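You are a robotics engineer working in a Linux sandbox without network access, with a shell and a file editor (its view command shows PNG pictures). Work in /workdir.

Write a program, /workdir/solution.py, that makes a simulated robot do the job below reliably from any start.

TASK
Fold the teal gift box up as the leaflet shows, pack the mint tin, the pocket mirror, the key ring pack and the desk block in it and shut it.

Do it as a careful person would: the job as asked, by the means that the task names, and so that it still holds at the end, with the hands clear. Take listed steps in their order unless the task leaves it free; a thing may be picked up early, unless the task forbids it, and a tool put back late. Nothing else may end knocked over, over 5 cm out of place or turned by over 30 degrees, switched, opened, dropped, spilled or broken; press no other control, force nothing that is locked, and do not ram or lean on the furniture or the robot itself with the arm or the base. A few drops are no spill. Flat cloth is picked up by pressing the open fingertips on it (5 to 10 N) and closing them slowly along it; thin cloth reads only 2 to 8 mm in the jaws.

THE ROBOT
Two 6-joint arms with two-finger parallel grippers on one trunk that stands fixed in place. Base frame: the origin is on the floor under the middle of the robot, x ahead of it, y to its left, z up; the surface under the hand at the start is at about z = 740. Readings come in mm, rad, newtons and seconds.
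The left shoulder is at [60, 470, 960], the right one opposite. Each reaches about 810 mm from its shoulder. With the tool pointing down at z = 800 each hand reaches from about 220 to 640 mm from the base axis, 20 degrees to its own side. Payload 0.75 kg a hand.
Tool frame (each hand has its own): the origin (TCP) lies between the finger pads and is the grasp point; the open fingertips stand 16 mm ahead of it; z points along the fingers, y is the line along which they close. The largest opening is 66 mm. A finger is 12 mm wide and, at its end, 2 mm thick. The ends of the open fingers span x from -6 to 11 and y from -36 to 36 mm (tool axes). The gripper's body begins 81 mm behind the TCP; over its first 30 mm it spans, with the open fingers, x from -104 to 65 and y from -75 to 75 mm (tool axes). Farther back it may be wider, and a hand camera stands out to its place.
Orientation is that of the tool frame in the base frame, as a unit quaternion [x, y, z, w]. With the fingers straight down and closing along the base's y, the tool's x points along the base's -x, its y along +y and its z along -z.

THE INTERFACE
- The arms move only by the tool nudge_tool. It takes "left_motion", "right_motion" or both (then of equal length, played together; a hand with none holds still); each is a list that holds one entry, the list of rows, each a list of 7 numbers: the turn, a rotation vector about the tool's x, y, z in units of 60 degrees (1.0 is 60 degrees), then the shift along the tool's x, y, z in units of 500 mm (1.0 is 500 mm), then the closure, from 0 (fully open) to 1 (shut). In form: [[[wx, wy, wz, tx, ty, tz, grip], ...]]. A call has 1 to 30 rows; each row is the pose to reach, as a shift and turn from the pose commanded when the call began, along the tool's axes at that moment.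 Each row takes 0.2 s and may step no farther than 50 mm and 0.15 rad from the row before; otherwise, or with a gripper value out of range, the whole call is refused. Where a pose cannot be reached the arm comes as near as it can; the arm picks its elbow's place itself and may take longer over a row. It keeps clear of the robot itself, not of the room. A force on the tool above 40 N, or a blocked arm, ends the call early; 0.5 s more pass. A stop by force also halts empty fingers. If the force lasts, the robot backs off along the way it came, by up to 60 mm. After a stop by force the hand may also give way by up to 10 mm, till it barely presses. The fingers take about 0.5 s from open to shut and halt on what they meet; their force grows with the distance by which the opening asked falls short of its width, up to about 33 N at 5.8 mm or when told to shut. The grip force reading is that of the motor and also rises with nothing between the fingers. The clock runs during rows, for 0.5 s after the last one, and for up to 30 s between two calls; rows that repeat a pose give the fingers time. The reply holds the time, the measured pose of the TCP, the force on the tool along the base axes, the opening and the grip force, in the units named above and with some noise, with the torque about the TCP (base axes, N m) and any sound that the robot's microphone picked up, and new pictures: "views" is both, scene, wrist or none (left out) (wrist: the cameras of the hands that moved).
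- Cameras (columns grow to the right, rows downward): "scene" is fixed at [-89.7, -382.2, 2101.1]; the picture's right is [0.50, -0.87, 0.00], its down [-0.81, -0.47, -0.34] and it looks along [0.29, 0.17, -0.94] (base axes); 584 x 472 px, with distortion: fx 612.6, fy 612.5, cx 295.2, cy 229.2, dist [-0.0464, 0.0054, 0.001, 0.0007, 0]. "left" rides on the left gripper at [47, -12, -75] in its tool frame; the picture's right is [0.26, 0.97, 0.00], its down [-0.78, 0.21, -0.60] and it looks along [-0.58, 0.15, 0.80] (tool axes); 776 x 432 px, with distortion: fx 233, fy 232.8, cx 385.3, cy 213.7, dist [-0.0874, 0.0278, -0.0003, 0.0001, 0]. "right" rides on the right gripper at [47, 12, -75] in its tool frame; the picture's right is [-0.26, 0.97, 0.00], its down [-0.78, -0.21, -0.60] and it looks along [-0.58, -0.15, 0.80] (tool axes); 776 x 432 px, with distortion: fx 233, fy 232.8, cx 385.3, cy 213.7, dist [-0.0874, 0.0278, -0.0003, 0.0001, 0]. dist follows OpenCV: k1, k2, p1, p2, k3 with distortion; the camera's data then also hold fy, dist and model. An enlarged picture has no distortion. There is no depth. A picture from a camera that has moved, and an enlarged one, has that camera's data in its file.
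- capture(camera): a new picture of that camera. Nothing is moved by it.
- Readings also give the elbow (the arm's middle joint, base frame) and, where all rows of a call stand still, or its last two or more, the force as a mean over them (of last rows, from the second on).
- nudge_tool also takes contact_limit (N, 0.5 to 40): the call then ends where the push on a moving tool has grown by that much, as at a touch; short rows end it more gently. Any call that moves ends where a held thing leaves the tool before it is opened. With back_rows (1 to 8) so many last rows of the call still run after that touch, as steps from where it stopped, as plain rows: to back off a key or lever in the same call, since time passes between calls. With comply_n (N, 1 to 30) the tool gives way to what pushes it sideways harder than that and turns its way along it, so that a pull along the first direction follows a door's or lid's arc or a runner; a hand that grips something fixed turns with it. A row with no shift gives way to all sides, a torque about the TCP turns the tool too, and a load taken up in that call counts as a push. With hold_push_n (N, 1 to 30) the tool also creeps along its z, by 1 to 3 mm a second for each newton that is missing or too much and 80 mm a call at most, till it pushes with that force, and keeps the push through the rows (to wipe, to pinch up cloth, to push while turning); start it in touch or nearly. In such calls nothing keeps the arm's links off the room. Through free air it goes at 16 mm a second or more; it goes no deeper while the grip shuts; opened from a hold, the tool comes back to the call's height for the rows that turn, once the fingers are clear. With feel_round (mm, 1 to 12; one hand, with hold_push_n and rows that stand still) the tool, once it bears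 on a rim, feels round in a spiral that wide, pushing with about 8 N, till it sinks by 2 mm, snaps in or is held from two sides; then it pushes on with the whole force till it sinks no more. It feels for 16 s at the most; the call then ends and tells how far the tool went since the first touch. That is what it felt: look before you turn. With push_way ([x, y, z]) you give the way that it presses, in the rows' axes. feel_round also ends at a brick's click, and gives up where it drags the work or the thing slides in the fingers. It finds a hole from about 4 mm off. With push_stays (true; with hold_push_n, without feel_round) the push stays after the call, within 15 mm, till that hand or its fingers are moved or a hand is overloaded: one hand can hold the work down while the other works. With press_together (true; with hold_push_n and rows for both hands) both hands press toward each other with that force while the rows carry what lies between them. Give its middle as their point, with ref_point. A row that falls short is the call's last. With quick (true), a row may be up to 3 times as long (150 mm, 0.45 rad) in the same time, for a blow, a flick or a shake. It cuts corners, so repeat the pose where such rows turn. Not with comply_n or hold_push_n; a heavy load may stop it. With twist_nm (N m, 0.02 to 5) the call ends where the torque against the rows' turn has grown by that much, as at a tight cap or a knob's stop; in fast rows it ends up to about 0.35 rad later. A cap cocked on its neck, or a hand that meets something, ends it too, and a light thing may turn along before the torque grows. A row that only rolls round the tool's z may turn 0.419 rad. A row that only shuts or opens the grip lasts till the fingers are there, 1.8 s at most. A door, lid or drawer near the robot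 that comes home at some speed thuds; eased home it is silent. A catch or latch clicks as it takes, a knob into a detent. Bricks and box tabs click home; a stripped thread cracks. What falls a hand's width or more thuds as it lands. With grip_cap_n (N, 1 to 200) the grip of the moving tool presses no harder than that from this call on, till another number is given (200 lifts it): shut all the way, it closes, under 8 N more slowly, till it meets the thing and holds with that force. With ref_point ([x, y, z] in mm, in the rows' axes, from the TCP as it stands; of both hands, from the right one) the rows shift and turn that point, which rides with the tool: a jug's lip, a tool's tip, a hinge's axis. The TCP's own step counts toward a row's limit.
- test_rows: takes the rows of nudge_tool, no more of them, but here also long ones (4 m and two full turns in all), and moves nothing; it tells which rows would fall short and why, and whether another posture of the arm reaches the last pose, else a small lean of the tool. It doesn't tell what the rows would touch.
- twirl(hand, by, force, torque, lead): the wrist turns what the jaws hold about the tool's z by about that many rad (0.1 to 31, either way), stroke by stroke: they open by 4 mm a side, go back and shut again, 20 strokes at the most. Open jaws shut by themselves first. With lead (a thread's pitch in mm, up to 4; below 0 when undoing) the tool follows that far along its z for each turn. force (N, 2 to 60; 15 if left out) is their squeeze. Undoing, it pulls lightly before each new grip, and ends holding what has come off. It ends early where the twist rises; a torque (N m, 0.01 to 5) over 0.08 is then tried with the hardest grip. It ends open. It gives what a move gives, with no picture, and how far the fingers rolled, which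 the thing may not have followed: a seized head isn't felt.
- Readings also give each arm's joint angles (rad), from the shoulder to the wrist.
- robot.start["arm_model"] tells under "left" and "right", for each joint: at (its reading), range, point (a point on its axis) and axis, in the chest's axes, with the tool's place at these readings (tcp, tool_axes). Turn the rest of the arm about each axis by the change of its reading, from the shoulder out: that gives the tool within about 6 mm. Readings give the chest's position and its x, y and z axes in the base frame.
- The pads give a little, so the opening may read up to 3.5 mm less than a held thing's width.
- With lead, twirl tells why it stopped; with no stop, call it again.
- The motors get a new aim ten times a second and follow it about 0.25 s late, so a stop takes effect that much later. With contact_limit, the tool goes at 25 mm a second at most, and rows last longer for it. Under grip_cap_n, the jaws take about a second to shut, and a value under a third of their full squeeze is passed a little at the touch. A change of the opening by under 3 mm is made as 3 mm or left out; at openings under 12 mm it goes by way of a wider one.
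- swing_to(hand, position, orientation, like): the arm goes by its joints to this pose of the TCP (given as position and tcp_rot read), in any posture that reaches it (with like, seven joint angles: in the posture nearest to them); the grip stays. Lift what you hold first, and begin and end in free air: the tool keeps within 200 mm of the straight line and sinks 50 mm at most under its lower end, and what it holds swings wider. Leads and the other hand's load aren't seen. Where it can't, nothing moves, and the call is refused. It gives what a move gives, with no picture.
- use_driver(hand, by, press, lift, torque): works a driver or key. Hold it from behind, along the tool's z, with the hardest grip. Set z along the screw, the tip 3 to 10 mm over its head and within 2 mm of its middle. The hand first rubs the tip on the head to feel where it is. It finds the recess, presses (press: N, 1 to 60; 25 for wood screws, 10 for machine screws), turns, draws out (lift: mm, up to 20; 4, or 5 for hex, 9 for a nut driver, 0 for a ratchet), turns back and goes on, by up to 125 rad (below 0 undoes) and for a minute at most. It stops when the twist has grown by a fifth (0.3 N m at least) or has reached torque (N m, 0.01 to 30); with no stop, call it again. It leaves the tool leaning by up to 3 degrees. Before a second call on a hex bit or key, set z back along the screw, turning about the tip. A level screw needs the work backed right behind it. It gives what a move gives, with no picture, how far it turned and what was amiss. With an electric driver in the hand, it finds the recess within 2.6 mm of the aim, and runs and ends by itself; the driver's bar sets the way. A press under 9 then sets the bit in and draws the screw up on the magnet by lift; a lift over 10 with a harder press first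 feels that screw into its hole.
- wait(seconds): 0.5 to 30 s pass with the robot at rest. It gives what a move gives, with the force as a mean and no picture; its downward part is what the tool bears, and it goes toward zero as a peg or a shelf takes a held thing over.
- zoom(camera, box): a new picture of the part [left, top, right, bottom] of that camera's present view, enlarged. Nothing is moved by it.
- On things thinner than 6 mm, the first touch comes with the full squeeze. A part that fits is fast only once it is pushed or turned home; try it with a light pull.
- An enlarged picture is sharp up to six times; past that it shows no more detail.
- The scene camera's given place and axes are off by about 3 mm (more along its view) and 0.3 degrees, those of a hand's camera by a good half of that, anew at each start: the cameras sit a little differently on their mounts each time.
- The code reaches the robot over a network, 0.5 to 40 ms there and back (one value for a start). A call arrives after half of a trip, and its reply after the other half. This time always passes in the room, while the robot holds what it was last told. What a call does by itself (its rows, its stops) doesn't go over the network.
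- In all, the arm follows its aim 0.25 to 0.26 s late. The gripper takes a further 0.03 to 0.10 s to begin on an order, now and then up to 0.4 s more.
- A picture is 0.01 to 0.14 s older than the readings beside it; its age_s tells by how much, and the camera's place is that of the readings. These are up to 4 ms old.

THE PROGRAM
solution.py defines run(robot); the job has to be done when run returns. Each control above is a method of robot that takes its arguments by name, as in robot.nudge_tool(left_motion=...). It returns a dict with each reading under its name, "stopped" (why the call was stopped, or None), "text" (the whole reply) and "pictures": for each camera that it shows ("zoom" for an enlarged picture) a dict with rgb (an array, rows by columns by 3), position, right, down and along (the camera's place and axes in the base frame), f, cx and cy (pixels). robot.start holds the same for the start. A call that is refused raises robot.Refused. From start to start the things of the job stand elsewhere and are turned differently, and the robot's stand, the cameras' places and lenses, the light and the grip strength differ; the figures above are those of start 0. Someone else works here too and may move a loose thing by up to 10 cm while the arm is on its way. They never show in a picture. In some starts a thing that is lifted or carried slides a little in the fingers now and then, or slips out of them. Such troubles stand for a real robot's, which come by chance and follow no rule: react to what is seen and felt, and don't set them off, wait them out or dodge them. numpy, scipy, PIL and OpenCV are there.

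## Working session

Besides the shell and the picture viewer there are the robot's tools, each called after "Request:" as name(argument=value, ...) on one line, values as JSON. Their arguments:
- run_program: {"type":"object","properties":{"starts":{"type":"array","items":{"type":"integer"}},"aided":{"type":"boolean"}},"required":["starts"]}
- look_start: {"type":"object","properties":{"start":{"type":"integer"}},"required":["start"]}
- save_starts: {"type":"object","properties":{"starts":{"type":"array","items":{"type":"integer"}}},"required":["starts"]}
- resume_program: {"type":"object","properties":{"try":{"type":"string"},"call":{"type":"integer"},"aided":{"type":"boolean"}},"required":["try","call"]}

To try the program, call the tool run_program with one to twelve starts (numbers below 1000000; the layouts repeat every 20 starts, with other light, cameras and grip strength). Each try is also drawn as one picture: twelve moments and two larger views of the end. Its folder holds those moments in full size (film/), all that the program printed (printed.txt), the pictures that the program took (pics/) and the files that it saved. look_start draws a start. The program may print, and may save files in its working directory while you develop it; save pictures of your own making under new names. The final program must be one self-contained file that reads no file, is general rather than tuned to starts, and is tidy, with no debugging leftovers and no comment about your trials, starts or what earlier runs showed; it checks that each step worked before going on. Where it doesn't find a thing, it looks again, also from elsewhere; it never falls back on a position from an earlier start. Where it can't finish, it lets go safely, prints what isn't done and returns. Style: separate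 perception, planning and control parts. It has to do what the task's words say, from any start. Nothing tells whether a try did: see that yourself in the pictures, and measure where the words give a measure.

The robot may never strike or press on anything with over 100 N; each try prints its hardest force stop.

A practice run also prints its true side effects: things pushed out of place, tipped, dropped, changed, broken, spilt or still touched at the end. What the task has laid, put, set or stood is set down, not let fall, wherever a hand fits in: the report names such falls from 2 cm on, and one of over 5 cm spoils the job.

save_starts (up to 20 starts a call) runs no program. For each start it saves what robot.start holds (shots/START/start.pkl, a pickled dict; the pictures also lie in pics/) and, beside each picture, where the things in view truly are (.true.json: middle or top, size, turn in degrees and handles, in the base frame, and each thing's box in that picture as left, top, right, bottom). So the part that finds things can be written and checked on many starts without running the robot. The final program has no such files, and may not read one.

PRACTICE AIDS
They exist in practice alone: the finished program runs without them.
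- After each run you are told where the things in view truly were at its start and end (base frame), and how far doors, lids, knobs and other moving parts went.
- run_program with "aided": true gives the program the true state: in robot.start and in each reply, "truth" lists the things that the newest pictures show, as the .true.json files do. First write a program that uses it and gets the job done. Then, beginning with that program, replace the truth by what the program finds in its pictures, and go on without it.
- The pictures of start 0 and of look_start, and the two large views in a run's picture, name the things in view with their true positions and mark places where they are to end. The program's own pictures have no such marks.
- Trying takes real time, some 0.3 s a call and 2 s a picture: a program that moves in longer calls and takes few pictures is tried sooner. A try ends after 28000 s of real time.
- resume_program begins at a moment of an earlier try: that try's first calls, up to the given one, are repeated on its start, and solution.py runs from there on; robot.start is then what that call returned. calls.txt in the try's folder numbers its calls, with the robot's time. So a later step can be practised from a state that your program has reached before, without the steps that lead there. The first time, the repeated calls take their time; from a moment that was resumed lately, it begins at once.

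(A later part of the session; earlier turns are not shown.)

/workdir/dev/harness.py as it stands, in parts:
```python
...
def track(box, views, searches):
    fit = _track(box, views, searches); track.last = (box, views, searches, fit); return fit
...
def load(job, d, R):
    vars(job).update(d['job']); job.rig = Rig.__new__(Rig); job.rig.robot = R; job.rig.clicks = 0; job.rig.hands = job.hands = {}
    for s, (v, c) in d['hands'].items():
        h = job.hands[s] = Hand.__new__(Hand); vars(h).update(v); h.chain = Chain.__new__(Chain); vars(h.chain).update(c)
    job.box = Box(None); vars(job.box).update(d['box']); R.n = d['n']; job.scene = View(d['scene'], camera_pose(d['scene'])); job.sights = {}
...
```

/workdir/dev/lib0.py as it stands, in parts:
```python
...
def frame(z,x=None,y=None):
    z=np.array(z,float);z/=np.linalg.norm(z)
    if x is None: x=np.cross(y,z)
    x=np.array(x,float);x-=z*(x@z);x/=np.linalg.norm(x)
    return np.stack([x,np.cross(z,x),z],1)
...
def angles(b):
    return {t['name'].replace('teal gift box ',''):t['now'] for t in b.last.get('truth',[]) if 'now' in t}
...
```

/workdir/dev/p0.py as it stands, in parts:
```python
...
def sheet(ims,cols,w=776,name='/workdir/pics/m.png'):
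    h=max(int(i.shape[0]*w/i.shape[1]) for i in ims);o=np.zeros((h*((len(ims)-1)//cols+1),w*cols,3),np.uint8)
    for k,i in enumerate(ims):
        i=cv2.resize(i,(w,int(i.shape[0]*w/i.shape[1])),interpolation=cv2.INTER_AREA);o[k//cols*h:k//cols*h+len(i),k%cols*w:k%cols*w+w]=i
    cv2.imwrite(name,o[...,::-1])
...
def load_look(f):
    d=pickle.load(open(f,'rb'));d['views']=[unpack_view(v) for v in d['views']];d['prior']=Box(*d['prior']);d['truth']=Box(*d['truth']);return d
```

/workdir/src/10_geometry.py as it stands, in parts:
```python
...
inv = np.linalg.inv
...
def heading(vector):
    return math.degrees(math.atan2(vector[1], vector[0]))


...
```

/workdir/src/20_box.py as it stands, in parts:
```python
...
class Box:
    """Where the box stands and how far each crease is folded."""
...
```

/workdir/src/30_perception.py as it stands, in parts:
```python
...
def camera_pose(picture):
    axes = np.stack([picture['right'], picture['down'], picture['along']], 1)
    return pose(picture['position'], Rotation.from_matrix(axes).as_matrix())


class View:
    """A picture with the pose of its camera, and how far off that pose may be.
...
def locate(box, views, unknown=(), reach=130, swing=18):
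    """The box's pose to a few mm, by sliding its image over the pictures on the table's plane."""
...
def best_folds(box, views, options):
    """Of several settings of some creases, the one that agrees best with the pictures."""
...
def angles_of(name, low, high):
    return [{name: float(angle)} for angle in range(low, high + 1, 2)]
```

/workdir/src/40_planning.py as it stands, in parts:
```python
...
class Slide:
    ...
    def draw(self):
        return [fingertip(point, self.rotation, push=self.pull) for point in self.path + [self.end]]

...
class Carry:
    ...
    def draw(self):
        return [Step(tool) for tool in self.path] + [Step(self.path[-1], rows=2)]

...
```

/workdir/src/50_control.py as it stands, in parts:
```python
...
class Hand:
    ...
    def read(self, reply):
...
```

```bash
cd /workdir; cat src/30_perception.py src/35_items.py
```

```text
# ============================================================================
# Perception: the box
#
# The card's faces are teal and its cut edges tan. The model is cast into the
# pictures, and moved and folded until its teal parts cover those that are seen.
# ============================================================================

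Solid = namedtuple('Solid', 'panel outline normals offsets teal')
FOLDS = [name for name in PANELS if name != 'base']


def make_solid(panel, outline, hole=False):
    """A convex piece of card as bounding planes, each of them teal or not."""
    edges = np.roll(outline, -1, 0) - outline
    sides = np.cross(edges, UP) / norm(edges, axis=1, keepdims=True)
    offsets = (sides * outline).sum(1)
    creases = np.array([other.crease for name, other in PANELS.items()
                        if panel in (name, other.parent)])
    joined = np.abs(creases @ sides.T - offsets).min(0) < 0.1
    return Solid(panel, outline, np.vstack([UP, -UP, sides]),
                 np.r_[CARD + 0.05 * hole, 0.05 * hole, offsets],
                 np.r_[True, True, joined] & (not hole))


def make_solids():
    solids = [make_solid(name, panel.outline) for name, panel in PANELS.items()]
    for sign in (1, -1):
        for panel, outline in (('inner wall', TAB), ('base', SLOT)):
            points = np.array([[sign * x, y, 0.0] for x, y in outline[::sign]])
            solids.append(make_solid(panel, points, hole=outline is SLOT))
    return solids


def make_rims():
    """Points along both faces of every solid's outline, with their tangents and solids."""
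    rims = []
    for index, solid in enumerate(SOLIDS):
        for start, end in zip(solid.outline, np.roll(solid.outline, -1, 0)):
            count = int(norm(end - start) / 5)
            rims += [(start + (end - start) * (i + 0.5) / count + height * UP, unit(end - start), index)
                     for i in range(count) for height in (0, CARD)]
    return [np.array(column) for column in zip(*rims)]


def carried_by(names):
    """The indices of the solids that move when these creases fold."""
    def carried(panel):
        return panel is not None and (panel in names or carried(PANELS[panel].parent))

    return [index for index, solid in enumerate(SOLIDS) if carried(solid.panel)]


def all_but(indices):
    return [index for index in range(len(SOLIDS)) if index not in indices]


SOLIDS = make_solids()
RIM_POINTS, RIM_TANGENTS, RIM_SOLIDS = make_rims()


def camera_pose(picture):
    axes = np.stack([picture['right'], picture['down'], picture['along']], 1)
    return pose(picture['position'], Rotation.from_matrix(axes).as_matrix())


class View:
    """A picture with the pose of its camera, and how far off that pose may be.

    Its evidence is 1 on teal, -1 on the table and other light things, and 0 on
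    the dark robot, which may hide either.
    """

    def __init__(self, picture, eye, slack=(0.01, 0.001)):
        self.picture, self.eye = picture, eye
        self.slack = np.repeat(slack, 3)
        self.colours = cv2.GaussianBlur(picture['rgb'].astype(np.float32), (0, 0), 0.7)
        red, green, blue = cv2.split(self.colours)
        teal = green - red > 0.18 * (green + red + 20)
        light = (red - blue > 0.2 * red + 8) | (red > 0.72 * np.percentile(red[::4, ::4], 92))
        self.evidence = np.where(teal, 1, -1 * light).astype(np.float32)
        self.contrast = green - red

    def pixels(self, points):
        """Where points show; those that the lens cannot take in land far outside."""
        local = (points - self.eye[:3, 3]) @ self.eye[:3, :3]
        x, y = (local[..., axis] / np.maximum(local[..., 2], 1e-3) for axis in (0, 1))
        k1, k2, p1, p2, k3 = self.picture.get('dist', np.zeros(5))
        square = np.minimum(x * x + y * y, 4)
        gain = 1 + square * (k1 + square * (k2 + square * k3))
        x, y = np.clip([x, y], -9, 9)
        column = x * gain + 2 * p1 * x * y + p2 * (square + 2 * x * x)
        row = y * gain + 2 * p2 * x * y + p1 * (square + 2 * y * y)
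        return np.stack([self.picture['cx'] + self.picture['f'] * column,
                         self.picture['cy'] + self.picture.get('fy', self.picture['f']) * row], -1)

    def shows(self, pixels, margin=3):
        size = np.array(self.evidence.shape[::-1])
        return ((pixels > margin) & (pixels < size - 1 - margin)).all(-1)


def sample(image, pixels):
    return cv2.remap(image, pixels.astype(np.float32), None, cv2.INTER_LINEAR)


def cast(frames, eye, rays, indices, behind=None):
    """For each ray from the eye: the inverse of its length to the card, the solid and its colour."""
    if behind is None:
        behind = np.zeros(len(rays), np.float32), np.full(len(rays), -1), np.zeros(len(rays), bool)
    nearness, owner, teal = (array.copy() for array in behind)
    rays = np.ascontiguousarray(rays.T, np.float32)
    for index in indices:
        solid = SOLIDS[index]
        frame = frames[solid.panel]
        normals = solid.normals @ frame[:3, :3].T
        clearance = normals @ (eye[:3, 3] - frame[:3, 3]) - solid.offsets + 1e-6
        rates = (normals / -clearance[:, None]).astype(np.float32) @ rays
        facing = clearance > 0
        entry = rates[facing].min(0, initial=np.inf)
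        hit = np.flatnonzero((entry > nearness) & (entry > rates[~facing].max(0)))
        nearness[hit], owner[hit] = entry[hit], index
        teal[hit] = solid.teal[facing][rates[:, hit][facing].argmin(0)]
    return nearness, owner, teal


def table_grid(centre, count, pitch):
    steps = np.arange(-count, count + 1) * pitch
    x, y = np.meshgrid(centre[0] + steps, centre[1] + steps)
    return np.stack([x, y, np.full(x.shape, centre[2])], -1)


def locate(box, views, unknown=(), reach=130, swing=18):
    """The box's pose to a few mm, by sliding its image over the pictures on the table's plane."""
    pitch, size = 5.0, 72
    margin, centre = int(reach / pitch), box.point(0, 90)
    frames, known = box.panel_frames(), all_but(carried_by(unknown))
    turns = np.arange(-swing, swing + 1, 2.0)
    offsets = table_grid(np.zeros(3), margin, pitch)
    scores = -0.3 * np.abs(turns)[:, None, None] - 0.1 * norm(offsets, axis=-1)
    for view in views:
        seen = sample(view.evidence, view.pixels(table_grid(centre, size + margin, pitch)))
        rays = table_grid(centre, size, pitch).reshape(-1, 3) - view.eye[:3, 3]
        drawn = cast(frames, view.eye, rays, known)[2].reshape(2 * size + 1, -1).astype(np.float32)
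        for score, angle in zip(scores, turns):
            spin = cv2.getRotationMatrix2D((size, size), -angle, 1)
            score += cv2.matchTemplate(seen, cv2.warpAffine(drawn, spin, drawn.shape), cv2.TM_CCORR)
    best = np.unravel_index(scores.argmax(), scores.shape)
    return shifted(about(centre, turn(UP, turns[best[0]])) @ box.frame, offsets[best[1:]])


def best_folds(box, views, options):
    """Of several settings of some creases, the one that agrees best with the pictures."""
    moving = carried_by(options[0])
    settings = [box.panel_frames(**option) for option in options]
    corners = np.vstack([apply(frames[SOLIDS[index].panel], SOLIDS[index].outline)
                         for frames in settings[::3] for index in moving])
    scores = -1e-3 * np.array([sum(abs(angle - box.angles[name]) for name, angle in option.items())
                               for option in options])
    for view in views:
        local = apply(inv(view.eye), corners)
        spread = np.clip(local[:, :2] / np.maximum(local[:, 2:], 1), [-1.7, -1], [1.7, 1])
        x, y = np.meshgrid(*np.linspace(spread.min(0), spread.max(0), 130).T)
        rays = np.stack([x, y, np.ones(x.shape)], -1) @ view.eye[:3, :3].T
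        evidence = sample(view.evidence, view.pixels(view.eye[:3, 3] + rays))
        rays, evidence = rays[evidence != 0], evidence[evidence != 0]
        rest = cast(settings[0], view.eye, rays, all_but(moving))
        scores += [evidence @ cast(frames, view.eye, rays, moving, rest)[2] for frames in settings]
    return options[scores.argmax()]


def teal_borders(box, view):
    """Rim points where the model's teal ends in a view, with the one-pixel step that leaves the teal."""
    frames = box.panel_frames()
    placing = np.array([frames[solid.panel] for solid in SOLIDS])[RIM_SOLIDS]
    points = np.einsum('nij,nj->ni', placing[:, :3, :3], RIM_POINTS) + placing[:, :3, 3]
    tangents = np.einsum('nij,nj->ni', placing[:, :3, :3], RIM_TANGENTS)
    shown = view.shows(view.pixels(points))
    points, tangents, solids = points[shown], tangents[shown], RIM_SOLIDS[shown]
    rays = points - view.eye[:3, 3]
    across = np.cross(rays, tangents)
    across /= norm(across, axis=1, keepdims=True)
    across /= norm(view.pixels(points + across) - view.pixels(points), axis=1, keepdims=True)
    before, after = (cast(frames, view.eye, rays + step * across, all_but(())) for step in (-1.2, 1.2))
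    border = (before[2] != after[2]) & ((before[1] == solids) | (after[1] == solids))
    across[after[2]] *= -1
    return points[border], across[border], solids[border]


def match_borders(box, view, radius):
    """The model's borders that are seen within so many pixels, and by how many they are missed."""
    points, across, solids = teal_borders(box, view)
    if not len(points):
        return points, across, solids, np.zeros(0)
    steps = np.arange(-radius - 2, radius + 2.1, 0.5)
    start = view.pixels(points)
    pixels = start[:, None] + (view.pixels(points + across) - start)[:, None] * steps[:, None]
    evidence, contrast = sample(view.evidence, pixels), sample(view.contrast, pixels)
    drop = contrast[:, 3:-5] - contrast[:, 5:-3]
    ends = (evidence[:, :-8] > 0.5) & (np.minimum(evidence[:, 6:-2], evidence[:, 8:]) < -0.4)
    scores = drop * ends * (1 - 0.5 * (steps[4:-4] / radius) ** 2)
    best = scores.argmax(1)
    seen = np.flatnonzero((scores.max(1) > 5) & (best > 0) & (best < drop.shape[1] - 1))
    low, peak, high = (drop[seen, best[seen] + step] for step in (-1, 0, 1))
    between = np.clip((high - low) / np.maximum(2 * (2 * peak - low - high), 1e-3), -1, 1)
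    return points[seen], across[seen], solids[seen], steps[4:-4][best[seen]] + 0.5 * between


Fit = namedtuple('Fit', 'box eyes covariance matches')


def refine(box, views, slack, radii):
    """Fit the box's pose, its folds and the cameras' poses to the borders that are seen.

    Slack tells how far off x, y, yaw and each of FOLDS may be.
    """
    sigma = np.concatenate([slack] + [view.slack for view in views])
    state = np.zeros(len(sigma))
    eyes, fitted = [view.eye for view in views], box
    views = [copy.copy(view) for view in views]
    for radius in radii:
        levers, misses = [], []
        for number, view in enumerate(views):
            points, across, solids, miss = match_borders(fitted, view, radius)
            gradient = across / (across ** 2).sum(1, keepdims=True)

            def turning(origin):
                return np.radians(np.cross(points - origin, gradient))

            lever = np.zeros((len(points), len(sigma)))
            lever[:, :2], lever[:, 2] = gradient[:, :2], turning(fitted.frame[:3, 3])[:, 2]
            for column, (name, origin, axis) in enumerate(fitted.hinges(), 3):
                lever[:, column] = turning(origin) @ axis * np.isin(solids, carried_by([name]))
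            first = len(slack) + 6 * number
            lever[:, first:first + 6] = -np.hstack([gradient, turning(view.eye[:3, 3])])
            levers.append(lever)
            misses.append(miss)
        lever, miss = np.vstack(levers), np.concatenate(misses)
        change = np.zeros(len(sigma))
        for scale in (0.6, 0.4, 0.3, 0.25, 0.25):
            weight = 1 / (1 + ((miss - lever @ change) / (scale * radius + 0.4)) ** 2) ** 2
            weighted = lever.T * weight / (0.3 * radius + 0.6) ** 2
            information = weighted @ lever + np.diag(sigma ** -2.0)
            change = np.linalg.solve(information, weighted @ miss - state / sigma ** 2)
        state += change
        fitted = Box(shifted(box.frame @ pose(np.zeros(3), turn(UP, state[2])), [*state[:2], 0]),
                     {name: box.angles[name] + state[3 + i] for i, name in enumerate(FOLDS)})
        for view, eye, offset in zip(views, eyes, state[len(slack):].reshape(-1, 6)):
            view.eye = pose(eye[:3, 3] + offset[:3], from_rotvec(np.radians(offset[3:])) @ eye[:3, :3])
    return Fit(fitted, [view.eye for view in views], inv(information),
               [int((np.abs(miss) < 1.2).sum()) for miss in misses])


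def fold_slack(box, unknown):
    """Creases that were never folded lie flat; the others give a little."""
    return [10 if name in unknown else 3 if abs(box.angles[name]) > 1 else 0.05 for name in FOLDS]


def track(box, views, searches):
    """Find the box again. Each search lists the settings that some creases may now have."""
    unknown = [name for options in searches for name in options[0]]
    box = Box(locate(box, views, unknown), box.angles)
    for radii in ((12, 8, 5, 4), (5, 3, 2, 2)):
        for options in searches:
            box.angles.update(best_folds(box, views, options))
        fit = refine(box, views, [10, 10, 3] + fold_slack(box, unknown), radii)
        box, views = fit.box, [moved(view, eye) for view, eye in zip(views, fit.eyes)]
    return fit


def moved(view, eye):
    view = copy.copy(view)
    view.eye = eye
    return view


def angles_of(name, low, high):
    return [{name: float(angle)} for angle in range(low, high + 1, 2)]


# ============================================================================
# Perception: the items
#
# Glare washes their colours out, so they are told by the outlines of their
# tops. An item's frame has x across its narrow way.
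# ============================================================================

Item = namedtuple('Item', 'width length spin slot')
Sight = namedtuple('Sight', 'score x y yaw')
ITEMS = {'pocket mirror': Item(56, 56, 30, (-33, 22)),
         'desk block': Item(46, 46, 90, (39, 26)),
         'mint tin': Item(44, 59, 180, (-39, -47)),
         'key ring pack': Item(42, 70, 180, (39, -43))}
ITEM_BOTTOM, ITEM_TOP = TABLE + 3.5, TABLE + 20
DIRECTIONS = 18
CLEARLY_SEEN = 0.42


def item_outline(item):
    """Points on the four sides of an item's top, and the headings of their normals."""
    shares = np.linspace(-0.42, 0.42, 10)
    if item.spin < 90:
        normals = 90 * (np.arange(4)[:, None] + shares)
        return item.width / 2 * np.exp(1j * np.radians(normals)), normals
    across, along = item.width / 2 + 1j * item.length * shares, item.width * shares + 0.5j * item.length
    return np.array([across, along, -across, -along]), np.repeat([[0], [90], [0], [90]], len(shares), 1)


def finger_mask(view):
    """The dark parts of a hand camera's picture that reach its lower edge."""
    dark = cv2.morphologyEx((view.colours.max(2) < 75).astype(np.uint8), cv2.MORPH_OPEN, np.ones((5, 5)))
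    labels = cv2.connectedComponents(dark)[1]
    fingers = np.isin(labels, labels[-1][labels[-1] > 0]).astype(np.uint8)
    return cv2.dilate(fingers, np.ones((7, 7)))


def edge_maps(view, grid, pitch):
    """How clear an edge runs across each direction at the grid's points, and which of them show."""
    pixels = view.pixels(grid)
    shown = sample(1 - finger_mask(view).astype(np.float32), pixels) > 0.99
    shown = cv2.erode(shown.astype(np.uint8), np.ones((3, 3))) > 0
    top = cv2.GaussianBlur(sample(view.colours, pixels), (0, 0), 0.7)
    dy, dx = np.gradient(top, pitch, axis=(0, 1))
    xx, xy, yy = ((a * b).mean(2) for a, b in ((dx, dx), (dx, dy), (dy, dy)))
    maps = []
    for angle in np.arange(DIRECTIONS) * 180 / DIRECTIONS:
        power = np.abs(xx * cos(angle) ** 2 + xy * sin(2 * angle) + yy * sin(angle) ** 2)
        strength = np.sqrt(power)
        maps.append(np.where(shown, strength / (strength + 3) * (power / (xx + yy + 0.3)) ** 4, 0.3))
    return np.array(maps, np.float32), shown


def outline_scores(maps, item, yaws, pitch, margin):
    """For each yaw and place, how well an item's outline lies on edges; its weakest side counts most."""
    points, normals = item_outline(item)
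    size = maps.shape[1] - 2 * margin
    scores = []
    for yaw in yaws:
        turned = points * np.exp(1j * math.radians(yaw)) / pitch
        columns, rows = (np.rint(part).astype(int) + margin for part in (turned.real, turned.imag))
        layers = np.rint((normals + yaw) * DIRECTIONS / 180).astype(int) % DIRECTIONS
        sides = np.array([sum(maps[layer, row:row + size, column:column + size]
                              for layer, row, column in zip(*side))
                          for side in zip(layers, rows, columns)]) / points.shape[1]
        scores.append(0.6 * sides.mean(0) + 0.4 * sides.min(0))
    return np.array(scores)


def item_candidates(views, name, centre, reach, pitch, yaws=None):
    """The best few places for an item within reach of a point, best first."""
    item = ITEMS[name]
    if yaws is None:
        yaws = np.arange(0, item.spin, 5) if item.spin >= 90 else [0]
    count, margin = int(reach / pitch), math.ceil(42 / pitch)
    grid = table_grid([centre[0], centre[1], ITEM_TOP], count + margin, pitch)
    leeway = np.ones((2 * round(2.6 / pitch) + 1,) * 2) if len(views) > 1 else np.ones((1, 1))
    total, weights = 0, 1e-3
    for view in views:
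        maps, shown = edge_maps(view, grid, pitch)
        scores = outline_scores(maps, item, yaws, pitch, margin)
        weight = cv2.blur(shown.astype(np.float32), (int(60 / pitch),) * 2)[margin:-margin, margin:-margin] ** 4
        total += weight * np.array([0.9 * cv2.dilate(score, leeway) + 0.1 * score for score in scores])
        weights += weight
    best, places = (total / weights).max(0), grid[margin:-margin, margin:-margin]
    sights = []
    for _ in range(4):
        row, column = np.unravel_index(best.argmax(), best.shape)
        sights.append(Sight(best[row, column], *places[row, column, :2], yaws[total[:, row, column].argmax()]))
        best[norm(places - places[row, column], axis=-1) < 35] = 0
    return sights


def find_items(views, centre, reach):
    """The likeliest places of all items together, of which no two may overlap."""
    def merit(sights):
        crowded = sum(math.dist(a[1:3], b[1:3]) < 40 for a, b in itertools.combinations(sights, 2))
        return sum(sight.score for sight in sights) - crowded

    candidates = [item_candidates(views, name, centre, reach, 2.0) for name in ITEMS]
    return dict(zip(ITEMS, max(itertools.product(*candidates), key=merit)))


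def find_item_near(view, name, sight, reach=16):
    """An item's exact place from close by."""
    yaws = sight.yaw + np.arange(-14, 15, 2) if ITEMS[name].spin >= 90 else [0]
    return item_candidates([view], name, sight[1:3], reach, 1.0, yaws)[0]


# ============================================================================
# Perception: the robot's own errors
# ============================================================================

Sighting = namedtuple('Sighting', 'side joints mount eye weight')


def sight_blank(box, view):
    """Where a hand's camera truly is, from its picture of the flat blank; None if unclear."""
    apparent = locate(box, [view], reach=60, swing=10)
    view = moved(view, box.frame @ inv(apparent) @ view.eye)
    fit = refine(box, [view], np.full(3 + len(FOLDS), 0.001), (30, 20, 14, 10, 7, 5, 4, 3, 2, 2))
    if fit.matches[0] < 45:
        return None
    covariance = fit.covariance[-6:, -6:] + np.diag(np.repeat([0.5, 0.12], 3) ** 2)
    return fit.eyes[0], np.linalg.cholesky(inv(covariance)).T


def calibrate(chains, sightings, centre):
    """Each arm's joint offsets and camera mount, and the scene camera's error on the table."""
    sigma = np.r_[np.tile([0.04] * 6 + [1.5] * 3 + [0.004] * 3, len(chains)), 8, 8, 0.5]

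    def unpack(values):
        arms = {side: (part[:6], twist(part[6:])) for side, part in zip(chains, values[:-3].reshape(-1, 12))}
        return arms, shifted(about(centre, turn(UP, values[-1])), [*values[-3:-1], 0])

    def misses(values):
        arms, scene = unpack(values)
        result = [values / sigma]
        for side, joints, mount, eye, weight in sightings:
            read = chains[side].forward(joints + arms[side][0]) @ mount @ arms[side][1]
            seen = scene @ eye
            swing = np.degrees(to_rotvec(read[:3, :3] @ seen[:3, :3].T))
            result.append(weight @ np.r_[(read - seen)[:3, 3], swing])
        return np.concatenate(result)

    return unpack(least_squares(misses, np.zeros(len(sigma)), x_scale=sigma, loss='soft_l1', f_scale=3).x)
```

```bash
cd /workdir; cat dev/harness.py dev/x1.py dev/b.sh dev/o.sh dev/dry.py dev/p0.py dev/ed.py
```

```text
# ---------------------------------------------------------------- dev harness
import glob, os, pickle, time, traceback
cv2.setNumThreads(1)
np.set_printoptions(precision=1, suppress=True, linewidth=170)
_LOG = open('out.txt', 'w')
def log(*a): print(*a, file=_LOG, flush=True)
def V(v, p=1): return '[' + ' '.join('%.*f' % (p, x) for x in np.ravel(v)) + ']'
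class Proxy:
    def __init__(s, robot): s.r = robot; s.start = robot.start; s.n = 0; s.t = robot.start['time_s']; s.truth = {}; s.Refused = getattr(robot, 'Refused', KeyError)
    def __getattr__(s, name):
        def call(**k):
            r = getattr(s.r, name)(**k); s.n += 1; s.t = r.get('time_s', s.t)
            if r.get('pictures'): s.truth.update({tname(t): t for t in r.get('truth') or []})
            t = [l[:130] for l in r.get('text', '').splitlines() if not l.startswith(('left_', 'right_', 'time_s', 'chest')) and len(l) > 3 and 'joints allow' not in l and 'stops so far' not in l and 'picture' not in l and '.png' not in l]
            if t and not r.get('pictures'): log('  TEXT', s.n, t)
            return r
        return call
def tname(t): return t['name'].replace('teal gift box', '').strip()
def short(n): return ''.join(w[0] for w in n.split())
def anc(n):
    p = PANELS[n].parent
    return [] if p in (None, 'base') else [p] + anc(p)
def truth_box(box, T):
    box = Box(box.frame, box.angles)
    for n in FOLDS:
        if n in T: box.angles[n] = T[n]['now']
    if '' in T: box.frame = table_pose(*T['']['centre'][:2], T['']['yaw'])
    if 'lid' in T and 'back wall' not in T:
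        d = apply(inv(box.frame), T['lid']['pivot']) - PANELS['back wall'].crease
        a = math.degrees(math.asin(np.clip(d[2] / 51.7, -1, 1))); box.angles['back wall'] = a if a < 55 else math.degrees(math.acos(np.clip(d[1] / 51.7, -1, 1)))
    x0 = np.r_[box.frame[:2, 3], heading(box.frame[:3, 0])]
    def res(x):
        b = Box(table_pose(*x), box.angles); F = b.panel_frames(); r = list((x - x0) * .001)
        if '' in T: r += list(x[:2] - T['']['centre'][:2]) + [wrap(x[2] - T['']['yaw'])]
        for n in ('left side', 'right side', 'front wall', 'back wall'):
            if n in T:
                p = PANELS[n]; ax = b.direction(np.cross(p.outward, UP)); d = np.array(T[n]['pivot']) - apply(b.frame, p.crease)
                r += list((d - ax * (d @ ax) * n.endswith('side'))[:2])
        return r
    box.frame = table_pose(*least_squares(res, x0, loss='soft_l1').x)
    return box
def xyz(F): return np.r_[F[:2, 3], heading(F[:3, 0]) % 360]
def pack_view(v):
    p = dict(v.picture); p['rgb'] = cv2.imencode('.jpg', p['rgb'], [1, 97])[1]
    return p, v.eye, tuple(v.slack[[0, 3]])
_track = track
def track(box, views, searches):
    fit = _track(box, views, searches); track.last = (box, views, searches, fit); return fit
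_look = Job.look
def dev_look(self, side, *searches):
    R = self.rig.robot; R.truth = {}
    try: _look(self, side, *searches)
    finally:
        box, views, searches, fit = track.last; tb = truth_box(self.box, R.truth); A = self.box.angles
        pickle.dump(dict(prior=(box.frame, box.angles), views=[pack_view(v) for v in views], searches=searches, truth=(tb.frame, tb.angles), seen=[n for n in R.truth if n in PANELS], side=side), open('look_%04d.pkl' % R.n, 'wb'))
        unk = [n for o in searches for n in o[0]]; d = xyz(self.box.frame) - xyz(tb.frame)
        txt = ' '.join('%s=%.0f%s' % (short(n), A[n], '(%.0f!)' % tb.angles[n] if abs(A[n] - tb.angles[n]) > 2.5 else '') for n in FOLDS if n in unk and abs(A[n]) + abs(tb.angles[n]) > 1 or abs(A[n] - tb.angles[n]) > 4)
        log('t%.0f c%d %s' % (R.t, R.n, side[0]), V(xyz(self.box.frame), 0), 'e' + V(d), 'z%.1f' % (fit.eyes[0] - views[0].eye)[2, 3], fit.matches, txt)
Job.look = dev_look
_guard = Job.guard
@contextlib.contextmanager
def dev_guard(self, *sides):
    with _guard(self, *sides):
        try: yield
        except Stopped as e:
            log('  STOP c%d' % self.rig.robot.n, [f.name for f in traceback.extract_tb(e.__traceback__)][1:4], str(e)[:60]); raise
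Job.guard = dev_guard
_send = Rig.send
_TR = open('trace.txt', 'w')
def dev_send(self, rows, **k):
    n0 = self.robot.n
    try: _send(self, rows, **k)
    finally:
        st = [f.name for f in traceback.extract_stack()[:-1] if f.name not in ('move', '<module>', 'run', 'dev_look')][-2:]
        print('c%d' % self.robot.n, '/'.join(st), *['%s e%s F%s w%.1f s%.0f' % (s[0], V((h.tool - h.aimed_tool)[:3, 3]), V(h.force, 0), h.width, h.squeeze) for s, h in self.hands.items() if s in rows], file=_TR, flush=True)
Rig.send = dev_send
_hv = Job.hand_view
def dev_hand_view(self, side):
    v = _hv(self, side); R = self.rig.robot
    if traceback.extract_stack()[-2].name != 'look':
        pickle.dump(dict(view=pack_view(v), truth={n: R.truth[n] for n in R.truth if n in ITEMS}, box=self.box.frame, by=traceback.extract_stack()[-2].name), open('item_%04d.pkl' % R.n, 'wb'))
    return v
Job.hand_view = dev_hand_view
def sight_text(n, s):
    t = _R.truth.get(n); sp = ITEMS[n].spin
    return '%s %.2f ' % (n[:4], s.score) + (V([s.x - t['centre'][0], s.y - t['centre'][1], (s.yaw - t['yaw'] + sp / 2) % sp - sp / 2], 0) if t else V(s[1:], 0))
_fi, _fn = find_items, find_item_near
def find_items(*a):
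    F = _fi(*a); log('  c%d survey' % _R.n, *[sight_text(n, s) for n, s in F.items()]); return F
def find_item_near(view, name, *a, **k):
    s = _fn(view, name, *a, **k); log('  c%d near' % _R.n, sight_text(name, s)); return s
_cal = calibrate
def calibrate(chains, S, c):
    arms, sc = _cal(chains, S, c); pickle.dump((S, c, {k: vars(v) for k, v in chains.items()}) if 0 else ([tuple(s) for s in S], c, {k: vars(v) for k, v in chains.items()}), open('cal.pkl', 'wb'))
    E = np.array([(chains[s.side].forward(s.joints + arms[s.side][0]) @ s.mount @ arms[s.side][1] - sc @ s.eye)[:3, 3] for s in S])
    calibrate.text = 'cal n=%d ' % len(S) + ' '.join(k[0] + V(np.degrees(a[0])) + V(a[1][:3, 3]) for k, a in arms.items()) + ' scene' + V(apply(sc, c) - c) + ' res' + V(E.std(0))
    return arms, sc
def ckpt(job, name):
    R = job.rig.robot
    d = {k: v for k, v in vars(job).items() if k not in ('rig', 'hands', 'box', 'scene', 'sights')}
    H = {s: ({k: v for k, v in vars(h).items() if k != 'chain'}, vars(h.chain)) for s, h in job.hands.items()}
    pickle.dump(dict(job=d, hands=H, box=vars(job.box), t=R.t, n=R.n, scene=job.scene.picture, new=1), open(f'ck_{name}.pkl', 'wb')); log('CKPT', name, 'call', R.n, 't %.0f' % R.t, 'wall %.0f cpu %.0f' % (time.time() - T0, time.process_time()))
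def load(job, d, R):
    vars(job).update(d['job']); job.rig = Rig.__new__(Rig); job.rig.robot = R; job.rig.clicks = 0; job.rig.hands = job.hands = {}
    for s, (v, c) in d['hands'].items():
        h = job.hands[s] = Hand.__new__(Hand); vars(h).update(v); h.chain = Chain.__new__(Chain); vars(h.chain).update(c)
    job.box = Box(None); vars(job.box).update(d['box']); R.n = d['n']; job.scene = View(d['scene'], camera_pose(d['scene'])); job.sights = {}
def begin(robot):
    global _R
    R = _R = Proxy(robot)
    if robot.start['time_s'] == 0: return Job(R), None
    for f in ([DRY] if 'DRY' in globals() else sorted(glob.glob('/workdir/runs/*/ck_*.pkl'))[::-1]):
        d = pickle.load(open(f, 'rb'))
        if 'new' in d and ('DRY' in globals() or abs(d['t'] - R.t) < 2.5 and all(np.allclose(d['hands'][s][0]['reading'][:3, 3], robot.start[s + '_position'], atol=.6) for s in ('left', 'right'))):
            job = Job.__new__(Job); load(job, d, R); log('resumed', f); return job, os.path.basename(f)[3:-4]
    raise RuntimeError('no checkpoint')
def stages(job): return [f for _, f in job.steps()]
def run(robot):
    global T0
    T0 = time.time(); job, done = begin(robot); S = stages(job); names = [f.__name__ for f in S]
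    try:
        for f in S[names.index(done) + 1 if done in names else 0:]:
            f()
            if f.__name__ == 'find_blank': log(getattr(calibrate, 'text', ''))
            ckpt(job, f.__name__)
        log('DONE')
    except Exception as e:
        log('FAILED', e if isinstance(e, GiveUp) else traceback.format_exc()[-700:])
        if 'DRY' in globals(): raise
    log('end wall %.0f' % (time.time() - T0))

def stages(job):
    def probe():
        job.park('right')
        V_ = []
        for goal in survey_poses(False):
            job.rig.travel('left', goal, MAX_OPENING); V_.append(job.hand_view('left'))
        find_items(V_, (400, 90), 290)
        for name in ITEMS:
            t = _R.truth.get(name)
            if not t: continue
            s = Sight(1, t['centre'][0] + 3, t['centre'][1] - 2, t['yaw'] + 3); item = ITEMS[name]
            lean = 28 if item.slot[1] > 0 else 16
            with job.guard('left'):
                P = lambda way: Transfer(job.box, name, s, *way)
                way = job.choose('left', [(spin, lean) for spin in range(0, 360, item.spin)], lambda w: [P(w).hover()] + P(w).take()[:1])
                job.rig.travel('left', P(way).hover().tool, MAX_OPENING, height=100)
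                find_item_near(job.hand_view('left'), name, s)
        job.sights = {}
        job.park('left')
    S = [f for _, f in job.steps()]
    return S[:1] + [probe] + S[1:]
def peek(job, tag, names=('front wall', 'wall top', 'inner wall', 'left side', 'right side', 'left front ear', 'right front ear'), side=None):
    if 'DRY' in globals(): return
    R = job.rig.robot; R.truth = {}
    job.scene_view()
    if side: job.rig.hand_picture(side)
    T = R.truth; log('   c%d %s' % (R.n, tag), *['%s=%.0f' % (short(n), T[n]['now']) for n in names if n in T], T['']['centre'] if '' in T else '', *['%s e%s F%.0f w%.1f' % (s[0], V((h.tool - h.aimed_tool)[:3, 3], 0), h.force[2], h.width) for s, h in job.hands.items()])
def after(name, f):
    o = getattr(Job, name)
    def w(j, *a, **k):
        x = o(j, *a, **k); f(j, x, *a); return x
    w.__name__ = name; setattr(Job, name, w)
after('work_front', lambda j, x, *a: peek(j, 'front', side='left'))
after('feel_ridge', lambda j, x: peek(j, 'ridge %s' % x, side='right'))
#!/bin/bash
cd /workdir; cat src/*.py dev/harness.py "$@" > solution.py
#!/bin/bash
cd /workdir; n=$(ls runs | tail -1 | cut -c1-3); for d in runs/${n}_*; do echo $d; cut -c1-${1:-200} $d/out.txt; done; date +%T
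# kinematic dry run of solution.py with a toy world.  usage: dry.py START | runs/NNN/ck_x.pkl
import sys,pickle,os,json,traceback,numpy as np
arg=sys.argv[1];ck=None if arg.isdigit() else os.path.abspath(arg);os.makedirs('/tmp/dry',exist_ok=True);os.chdir('/tmp/dry')
g={'DRY':ck};exec(open('/workdir/solution.py').read(),g);s0=arg if not ck else str(int(ck.split('start')[1].split('/')[0])%20)
start=pickle.load(open(f'/workdir/shots/{s0}/start.pkl','rb'));T={t['name']:t for t in json.load(open(f'/workdir/shots/{s0}/pics/000_scene.true.json'))['things']}
if ck: start['time_s']=1
Job=g['Job'];Sight=g['Sight'];sim=[0]
class R:
    Refused=KeyError
    def __getattr__(s,n):
        def f(**k):
            for key in ('left_motion','right_motion'):
                if key in k: rows=np.array(k[key][0]);assert len(rows)<=30 and np.isfinite(rows).all()
            sim[0]+=k.get('seconds',0)+(len(rows)*.2+.5 if n=='nudge_tool' else 0)
            return {'stopped':None,'text':'','pictures':{},'time_s':sim[0]}
        return f
r=R();r.start=start;held=[None];lo={}
def note(s,r):
    for h in s.hands.values(): h.joints=h.aim;h.reading=h.chain.forward(h.aim);h.width=h.opening if h.opening>0 or not held[0] else held[0]
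    return r
g['Rig'].note=note
def after(name,f):
    o=getattr(Job,name)
    def w(j,*a,**k):
        x=o(j,*a,**k);f(j,*a);return x
    w.__name__=name;setattr(Job,name,w)
cur=[None];o_ff=Job.fold_flap
def ff(j,names,*a,**k): cur[0]=names;return o_ff(j,names,*a,**k)
Job.fold_flap=ff
def setf(a): return lambda j,*_:j.box.angles.update({cur[0][-1]:a})
o_ft=Job.feel_ridge
def ft(j): x=o_ft(j);j.rig.clicks+=1;return x
Job.feel_ridge=ft
after('pry',setf(30));after('pinch_and_roll',setf(78));after('fold_over',setf(90))
def up(**k): return lambda j,*_:j.box.angles.update({n.replace('_',' '):v for n,v in k.items()})
after('press_tabs',up(front_wall=90,wall_top=84,inner_wall=95));after('raise_lid',up(back_wall=32,lid=12));after('sweep_shut',up(back_wall=90,lid=90))
def look(j,side,*s):
    st=[f.name for f in traceback.extract_stack()];A=j.box.angles
    if st[-3]=='raise_front': A['front wall']=50
    if st[-3]=='lift_lid' and s: A['back wall']=6;A['lid']=7
    if st[-2]=='push_ear': n=list(s[0][0])[0];A[n]+=12
    if st[-3]=='fold_side' and A[cur[0][0]]>85:
        for n in s[1][0]: A[n]=-22
Job.look=look
def find_blank(j):
    j.box.frame=g['table_pose'](*T['teal gift box']['centre'][:2],T['teal gift box']['yaw'])
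    for side,other in (('right','left'),('left','right')):
        j.park(other)
        for p in g['calibration_poses'](side,j.box):
            with j.guard(side): j.rig.travel(side,p,66,height=0)
Job.find_blank=find_blank
Job.hand_view=lambda j,s:None;Job.scene_view=lambda j,**k:None
g['find_items']=lambda *a:{n:Sight(1,*T[n]['centre'][:2],T[n]['yaw']) if n in T else Sight(1,400,150,0) for n in g['ITEMS']}
def near(v,n,s,*a,**k): held[0]=g['ITEMS'][n].width;return s
g['find_item_near']=near
def packed(j,*a): held[0]=None;return True
Job.is_packed=packed
if 'dry_hook' in g: g['dry_hook'](globals())
try: g['run'](r)
finally: print(arg,'sim %.0f'%sim[0],[l[:170] for l in open('out.txt') if 'CKPT' not in l and 'end wall' not in l][:4])
import os; os.environ['OPENBLAS_NUM_THREADS']='1'
import glob,pickle,json,time,sys
for f in sorted(glob.glob('/workdir/src/[123]*.py')): exec(open(f).read())
np.set_printoptions(precision=1,suppress=True,linewidth=200)
def draw(view,box,eye=None,scale=1):
    v=moved(view,view.eye if eye is None else eye);im=cv2.resize(v.picture['rgb'],None,fx=scale,fy=scale)
    for P,c in ((teal_borders(box,v)[0],(255,0,0)),(match_borders(box,v,2)[0],(255,255,0))):
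        for p in (v.pixels(P)+.5)*scale-.5: cv2.circle(im,tuple(np.round(p).astype(int).tolist()),1,c,-1)
    return im
def sheet(ims,cols,w=776,name='/workdir/pics/m.png'):
    h=max(int(i.shape[0]*w/i.shape[1]) for i in ims);o=np.zeros((h*((len(ims)-1)//cols+1),w*cols,3),np.uint8)
    for k,i in enumerate(ims):
        i=cv2.resize(i,(w,int(i.shape[0]*w/i.shape[1])),interpolation=cv2.INTER_AREA);o[k//cols*h:k//cols*h+len(i),k%cols*w:k%cols*w+w]=i
    cv2.imwrite(name,o[...,::-1])
def short(n): return ''.join(w[0] for w in n.split())
def unpack_view(t):
    p,eye,slack=t;p=dict(p);p['rgb']=cv2.imdecode(p['rgb'],1);return View(p,eye,slack)
def load_look(f):
    d=pickle.load(open(f,'rb'));d['views']=[unpack_view(v) for v in d['views']];d['prior']=Box(*d['prior']);d['truth']=Box(*d['truth']);return d
def sub(path, *pairs):
    s = open('/workdir/' + path).read()
    for a, b in zip(pairs[::2], pairs[1::2]):
        assert s.count(a) == 1, (s.count(a), a)
        s = s.replace(a, b)
    open('/workdir/' + path, 'w').write(s)
def between(path, start, end, new):
    s = open('/workdir/' + path).read()
    assert s.count(start) == 1, (s.count(start), start)
    i = s.index(start); j = s.index(end, i + 1) if end else len(s)
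    open('/workdir/' + path, 'w').write(s[:i] + new + s[j:])
```

```bash
cd /workdir; ls runs | tail -14; for s in 7 15; do echo == $s; cut -c1-170 runs/059_start$s/out.txt | head -30; done; ls runs/059_start7 runs/059_start7/pics | head -120 | tr '\n' ' '
```

```text
056_start10
057_start10
058_start0
058_start13
058_start14
058_start17
058_start3
058_start7
059_start0
059_start13
059_start15
059_start17
059_start3
059_start7
== 7
cal n=12 l[-0.8 0.1 -0.2 3.1 0.7 -5.9][-0.3 0.1 1.1] r[-1.0 0.3 -0.2 0.6 2.4 -2.2][1.4 0.3 1.8] scene[-3.5 -0.3 0.0] res[2.0 1.8 1.2]
CKPT find_blank call 40 t 48 wall 95 cpu 11
  c46 survey pock 0.59 [-3 -3 -6] desk 0.47 [-3 -6 3] mint 0.51 [-5 -5 1] key  0.48 [-6 -4 2]
  c48 near pock 0.63 [-5 -5 -6]
  c50 near desk 0.72 [-2 -5 1]
  c52 near mint 0.60 [-3 -5 -1]
  c54 near key  0.68 [-1 -3 1]
CKPT probe call 55 t 72 wall 140 cpu 13
t91 c64 r [331 -228 177] e[-4.6 -5.2 -0.5] z-0.2 [132, 273] 
t118 c77 r [325 -229 177] e[-4.3 -5.2 -0.3] z-0.0 [442] ls=7 lbe=1
  STOP c77 ['fold_flap', 'dev_look', 'look'] the box is not where it was
t140 c89 r [336 -219 177] e[-4.6 -4.7 -0.4] z-0.0 [453] ls=7 lbe=1
  STOP c89 ['fold_flap', 'dev_look', 'look'] the box is not where it was
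t144 c95 r [336 -219 177] e[-4.6 -4.7 -0.4] z-0.0 [452] ls=7 lbe=1
  STOP c95 ['fold_flap', 'dev_look', 'look'] the box is not where it was
t147 c101 r [336 -219 177] e[-4.6 -4.7 -0.4] z-0.0 [452] ls=7 lbe=1
  STOP c101 ['fold_flap', 'dev_look', 'look'] the box is not where it was
t151 c107 r [336 -219 177] e[-4.6 -4.7 -0.4] z-0.0 [453] ls=7 lbe=2
  STOP c107 ['fold_flap', 'dev_look', 'look'] the box is not where it was
t155 c113 r [336 -219 177] e[-4.7 -4.7 -0.4] z-0.0 [452] ls=7 lbe=1
  STOP c113 ['fold_flap', 'dev_look', 'look'] the box is not where it was
t158 c119 r [336 -219 177] e[-4.6 -4.7 -0.4] z-0.0 [453] ls=7 lbe=1
  STOP c119 ['fold_flap', 'dev_look', 'look'] the box is not where it was
t162 c125 r [336 -219 177] e[-4.6 -4.7 -0.4] z-0.0 [451] ls=7 lbe=2
  STOP c125 ['fold_flap', 'dev_look', 'look'] the box is not where it was
t166 c131 r [336 -219 177] e[-4.7 -4.7 -0.4] z-0.0 [451] ls=7 lbe=1
  STOP c131 ['fold_flap', 'dev_look', 'look'] the box is not where it was
t170 c137 r [336 -219 177] e[-4.6 -4.7 -0.4] z-0.0 [452] ls=7 lbe=1
  STOP c137 ['fold_flap', 'dev_look', 'look'] the box is not where it was
t173 c143 r [336 -219 177] e[-4.7 -4.7 -0.4] z-0.0 [451] ls=7 lbe=1
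== 15
cal n=12 l[-0.1 0.1 0.0 0.0 -0.2 -0.0][1.8 -0.4 2.8] r[-0.3 -0.5 0.7 1.7 -1.9 -1.2][0.2 -0.7 -1.5] scene[-2.9 14.8 0.0] res[1.8 1.1 1.2]
CKPT find_blank call 40 t 49 wall 98 cpu 11
  c46 survey pock 0.48 [-2 0 9] desk 0.40 [0 -2 3] mint 0.56 [1 -2 1] key  0.51 [1 0 -3]
  c48 near pock 0.67 [2 0 9]
  c50 near desk 0.59 [1 -1 1]
  c52 near mint 0.59 [0 -1 -1]
  c54 near key  0.59 [-4 0 -1]
CKPT probe call 55 t 74 wall 142 cpu 13
t93 c64 r [358 -222 185] e[3.2 0.6 -0.0] z-1.5 [125, 238] 
t114 c73 r [349 -219 181] e[3.6 -0.6 0.2] z-1.8 [139, 236] 
t142 c86 r [347 -220 181] e[2.4 -0.9 -0.0] z-0.0 [436] ls=10(7!) lfe=-2 lbe=3(0!)
  STOP c86 ['fold_flap', 'dev_look', 'look'] the box is not where it was
t146 c92 r [347 -220 181] e[2.4 -0.9 -0.0] z-0.0 [436] ls=10(7!) lfe=-2 lbe=3(0!)
  STOP c92 ['fold_flap', 'dev_look', 'look'] the box is not where it was
t149 c98 r [347 -220 181] e[2.4 -0.9 -0.0] z-0.0 [437] ls=10(7!) lfe=-2 lbe=3(0!)
  STOP c98 ['fold_flap', 'dev_look', 'look'] the box is not where it was
t153 c104 r [347 -220 181] e[2.3 -0.9 -0.0] z-0.0 [439] ls=11(7!) lfe=-2 lbe=3(0!)
  STOP c104 ['fold_flap', 'dev_look', 'look'] the box is not where it was
t157 c110 r [347 -219 181] e[2.4 -0.8 -0.0] z-0.0 [441] ls=10(7!) lfe=-2 lbe=3(0!)
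  STOP c110 ['fold_flap', 'dev_look', 'look'] the box is not where it was
t161 c116 r [347 -220 181] e[2.3 -0.9 -0.0] z-0.0 [442] ls=11(7!) lfe=-2 lbe=3(0!)
  STOP c116 ['fold_flap', 'dev_look', 'look'] the box is not where it was
t165 c122 r [347 -219 181] e[2.3 -0.8 -0.1] z-0.0 [442] ls=11(7!) lfe=-2 lbe=3(0!)
  STOP c122 ['fold_flap', 'dev_look', 'look'] the box is not where it was
t169 c128 r [347 -219 181] e[2.3 -0.8 -0.1] z-0.0 [446] ls=11(7!) lfe=-2 lbe=3(0!)
  STOP c128 ['fold_flap', 'dev_look', 'look'] the box is not where it was
t173 c134 r [347 -219 181] e[2.1 -0.7 -0.1] z-0.0 [440] ls=11(7!) lfe=-2 lbe=3(0!)
  STOP c134 ['fold_flap', 'dev_look', 'look'] the box is not where it was
t177 c140 r [347 -219 181] e[2.2 -0.7 -0.1] z-0.0 [445] ls=11(7!) lfe=-2 lbe=3(0!)
  STOP c140 ['fold_flap', 'dev_look', 'look'] the box is not where it was
runs/059_start7: cal.pkl calls.txt ck_find_blank.pkl ck_probe.pkl film film.png item_0042.pkl item_0044.pkl item_0046.pkl item_0048.pkl item_0050.pkl item_0052.pkl item_0054.pkl look_0064.pkl look_0077.pkl look_0089.pkl look_0095.pkl look_0101.pkl look_0107.pkl look_0113.pkl look_0119.pkl look_0125.pkl look_0131.pkl look_0137.pkl look_0143.pkl look_0149.pkl look_0155.pkl out.txt pics printed.txt solution.py trace.txt  runs/059_start7/pics: 000_left.json 000_left.png 000_right.json 000_right.png 000_scene.json 000_scene.png 003_zoom.json 003_zoom.png 004_right.json 004_right.png 007_zoom.json 007_zoom.png 008_right.json 008_right.png 011_zoom.json 011_zoom.png 012_right.json 012_right.png 015_zoom.json 015_zoom.png 016_right.json 016_right.png 018_zoom.json 018_zoom.png 019_right.json 019_right.png 022_zoom.json 022_zoom.png 023_right.json 023_right.png 028_zoom.json 028_zoom.png 029_left.json 029_left.png 031_zoom.json 031_zoom.png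 032_left.json 032_left.png 035_zoom.json 035_zoom.png 036_left.json 036_left.png 038_zoom.json 038_zoom.png 039_left.json 039_left.png 042_zoom.json 042_zoom.png 043_left.json 043_left.png 045_zoom.json 045_zoom.png 046_left.json 046_left.png 049_left.json 049_left.png 051_left.json 051_left.png 053_left.json 053_left.png 056_left.json 056_left.png 058_left.json 058_left.png 061_left.json 061_left.png 063_left.json 063_left.png 076_right.json 076_right.png 077_zoom.json 077_zoom.png 091_right.json 091_right.png 092_zoom.json 092_zoom.png 093_zoom.json 093_zoom.png 106_right.json 106_right.png 107_zoom.json 107_zoom.png 108_zoom.json 108_zoom.png 112_right.json 
```

```bash
cd /workdir; cat > dev/e16.py <<'E'
exec(open('dev/p0.py').read())
exec(open('src/40_planning.py').read());exec(open('src/50_control.py').read())
R='runs/059_start7/'
def pic(n):
    p=json.load(open(R+'pics/'+n+'.json'));p['rgb']=cv2.imread(R+'pics/'+n+'.png')[...,::-1].copy();return p
L0=load_look(R+'look_0064.pkl')
p=pic('091_right');print({k:v for k,v in p.items() if k!='rgb'})
p0=pic('076_right')
# eye for 076 is known from the look pkl: use its correction for 091 as well
e0=L0['views'][0].eye;C=e0@inv(camera_pose(p0))
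z=pic('092_zoom');zc=L0['views'][1].eye@inv(camera_pose(pic('077_zoom')))
for q in (p,z):
    for k in ('position','right','down','along'): q[k]=np.array(q[k])
views=[View(p,C@camera_pose(p),(1.5,.4)),View(z,zc@camera_pose(z))]
box=track(L0['prior'],L0['views'],[]).box
ears=[{f'left {e} ear':float(a) for e in('front','back')} for a in range(-50,3,2)]
S=[angles_of('left side',0,104),ears]
unknown=[n for o in S for n in o[0]]
b=Box(locate(box,views,unknown),box.angles);print(b.frame[:2,3],heading(b.frame[:3,0]))
ims=[draw(views[0],b),draw(views[1],b)]
for o in S: b.angles.update(best_folds(b,views,o));print({k:round(v) for k,v in b.angles.items() if abs(v)>.5})
f=track(box,views,S);print(f.matches,f.box.frame[:2,3],heading(f.box.frame[:3,0]),{k:round(v) for k,v in f.box.angles.items() if abs(v)>.5})
ims+=[draw(views[0],f.box,f.eyes[0]),draw(views[1],f.box,f.eyes[1])]
sheet(ims,2)
E
python3 dev/e16.py
```

```text
{'position': [442.1, -273.5, 910.1], 'right': [-0.9453, 0.3259, 0.0074], 'down': [0.2633, 0.75, 0.6069], 'along': [0.1922, 0.5757, -0.7948], 'f': 233.0, 'cx': 385.3, 'cy': 213.7, 'fy': 232.8, 'dist': [-0.0874, 0.0278, -0.0003, 0.0001, 0], 'model': 'radial', 'age_s': 0.105}
[ 354.9 -232.9] 170.66778987186154
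{'left side': 104}
{'left side': 104, 'left front ear': 2, 'left back ear': 2}
[22, 53] [ 356.8 -226.4] 170.4891006244594 {'left side': 108, 'left front ear': 5}
```

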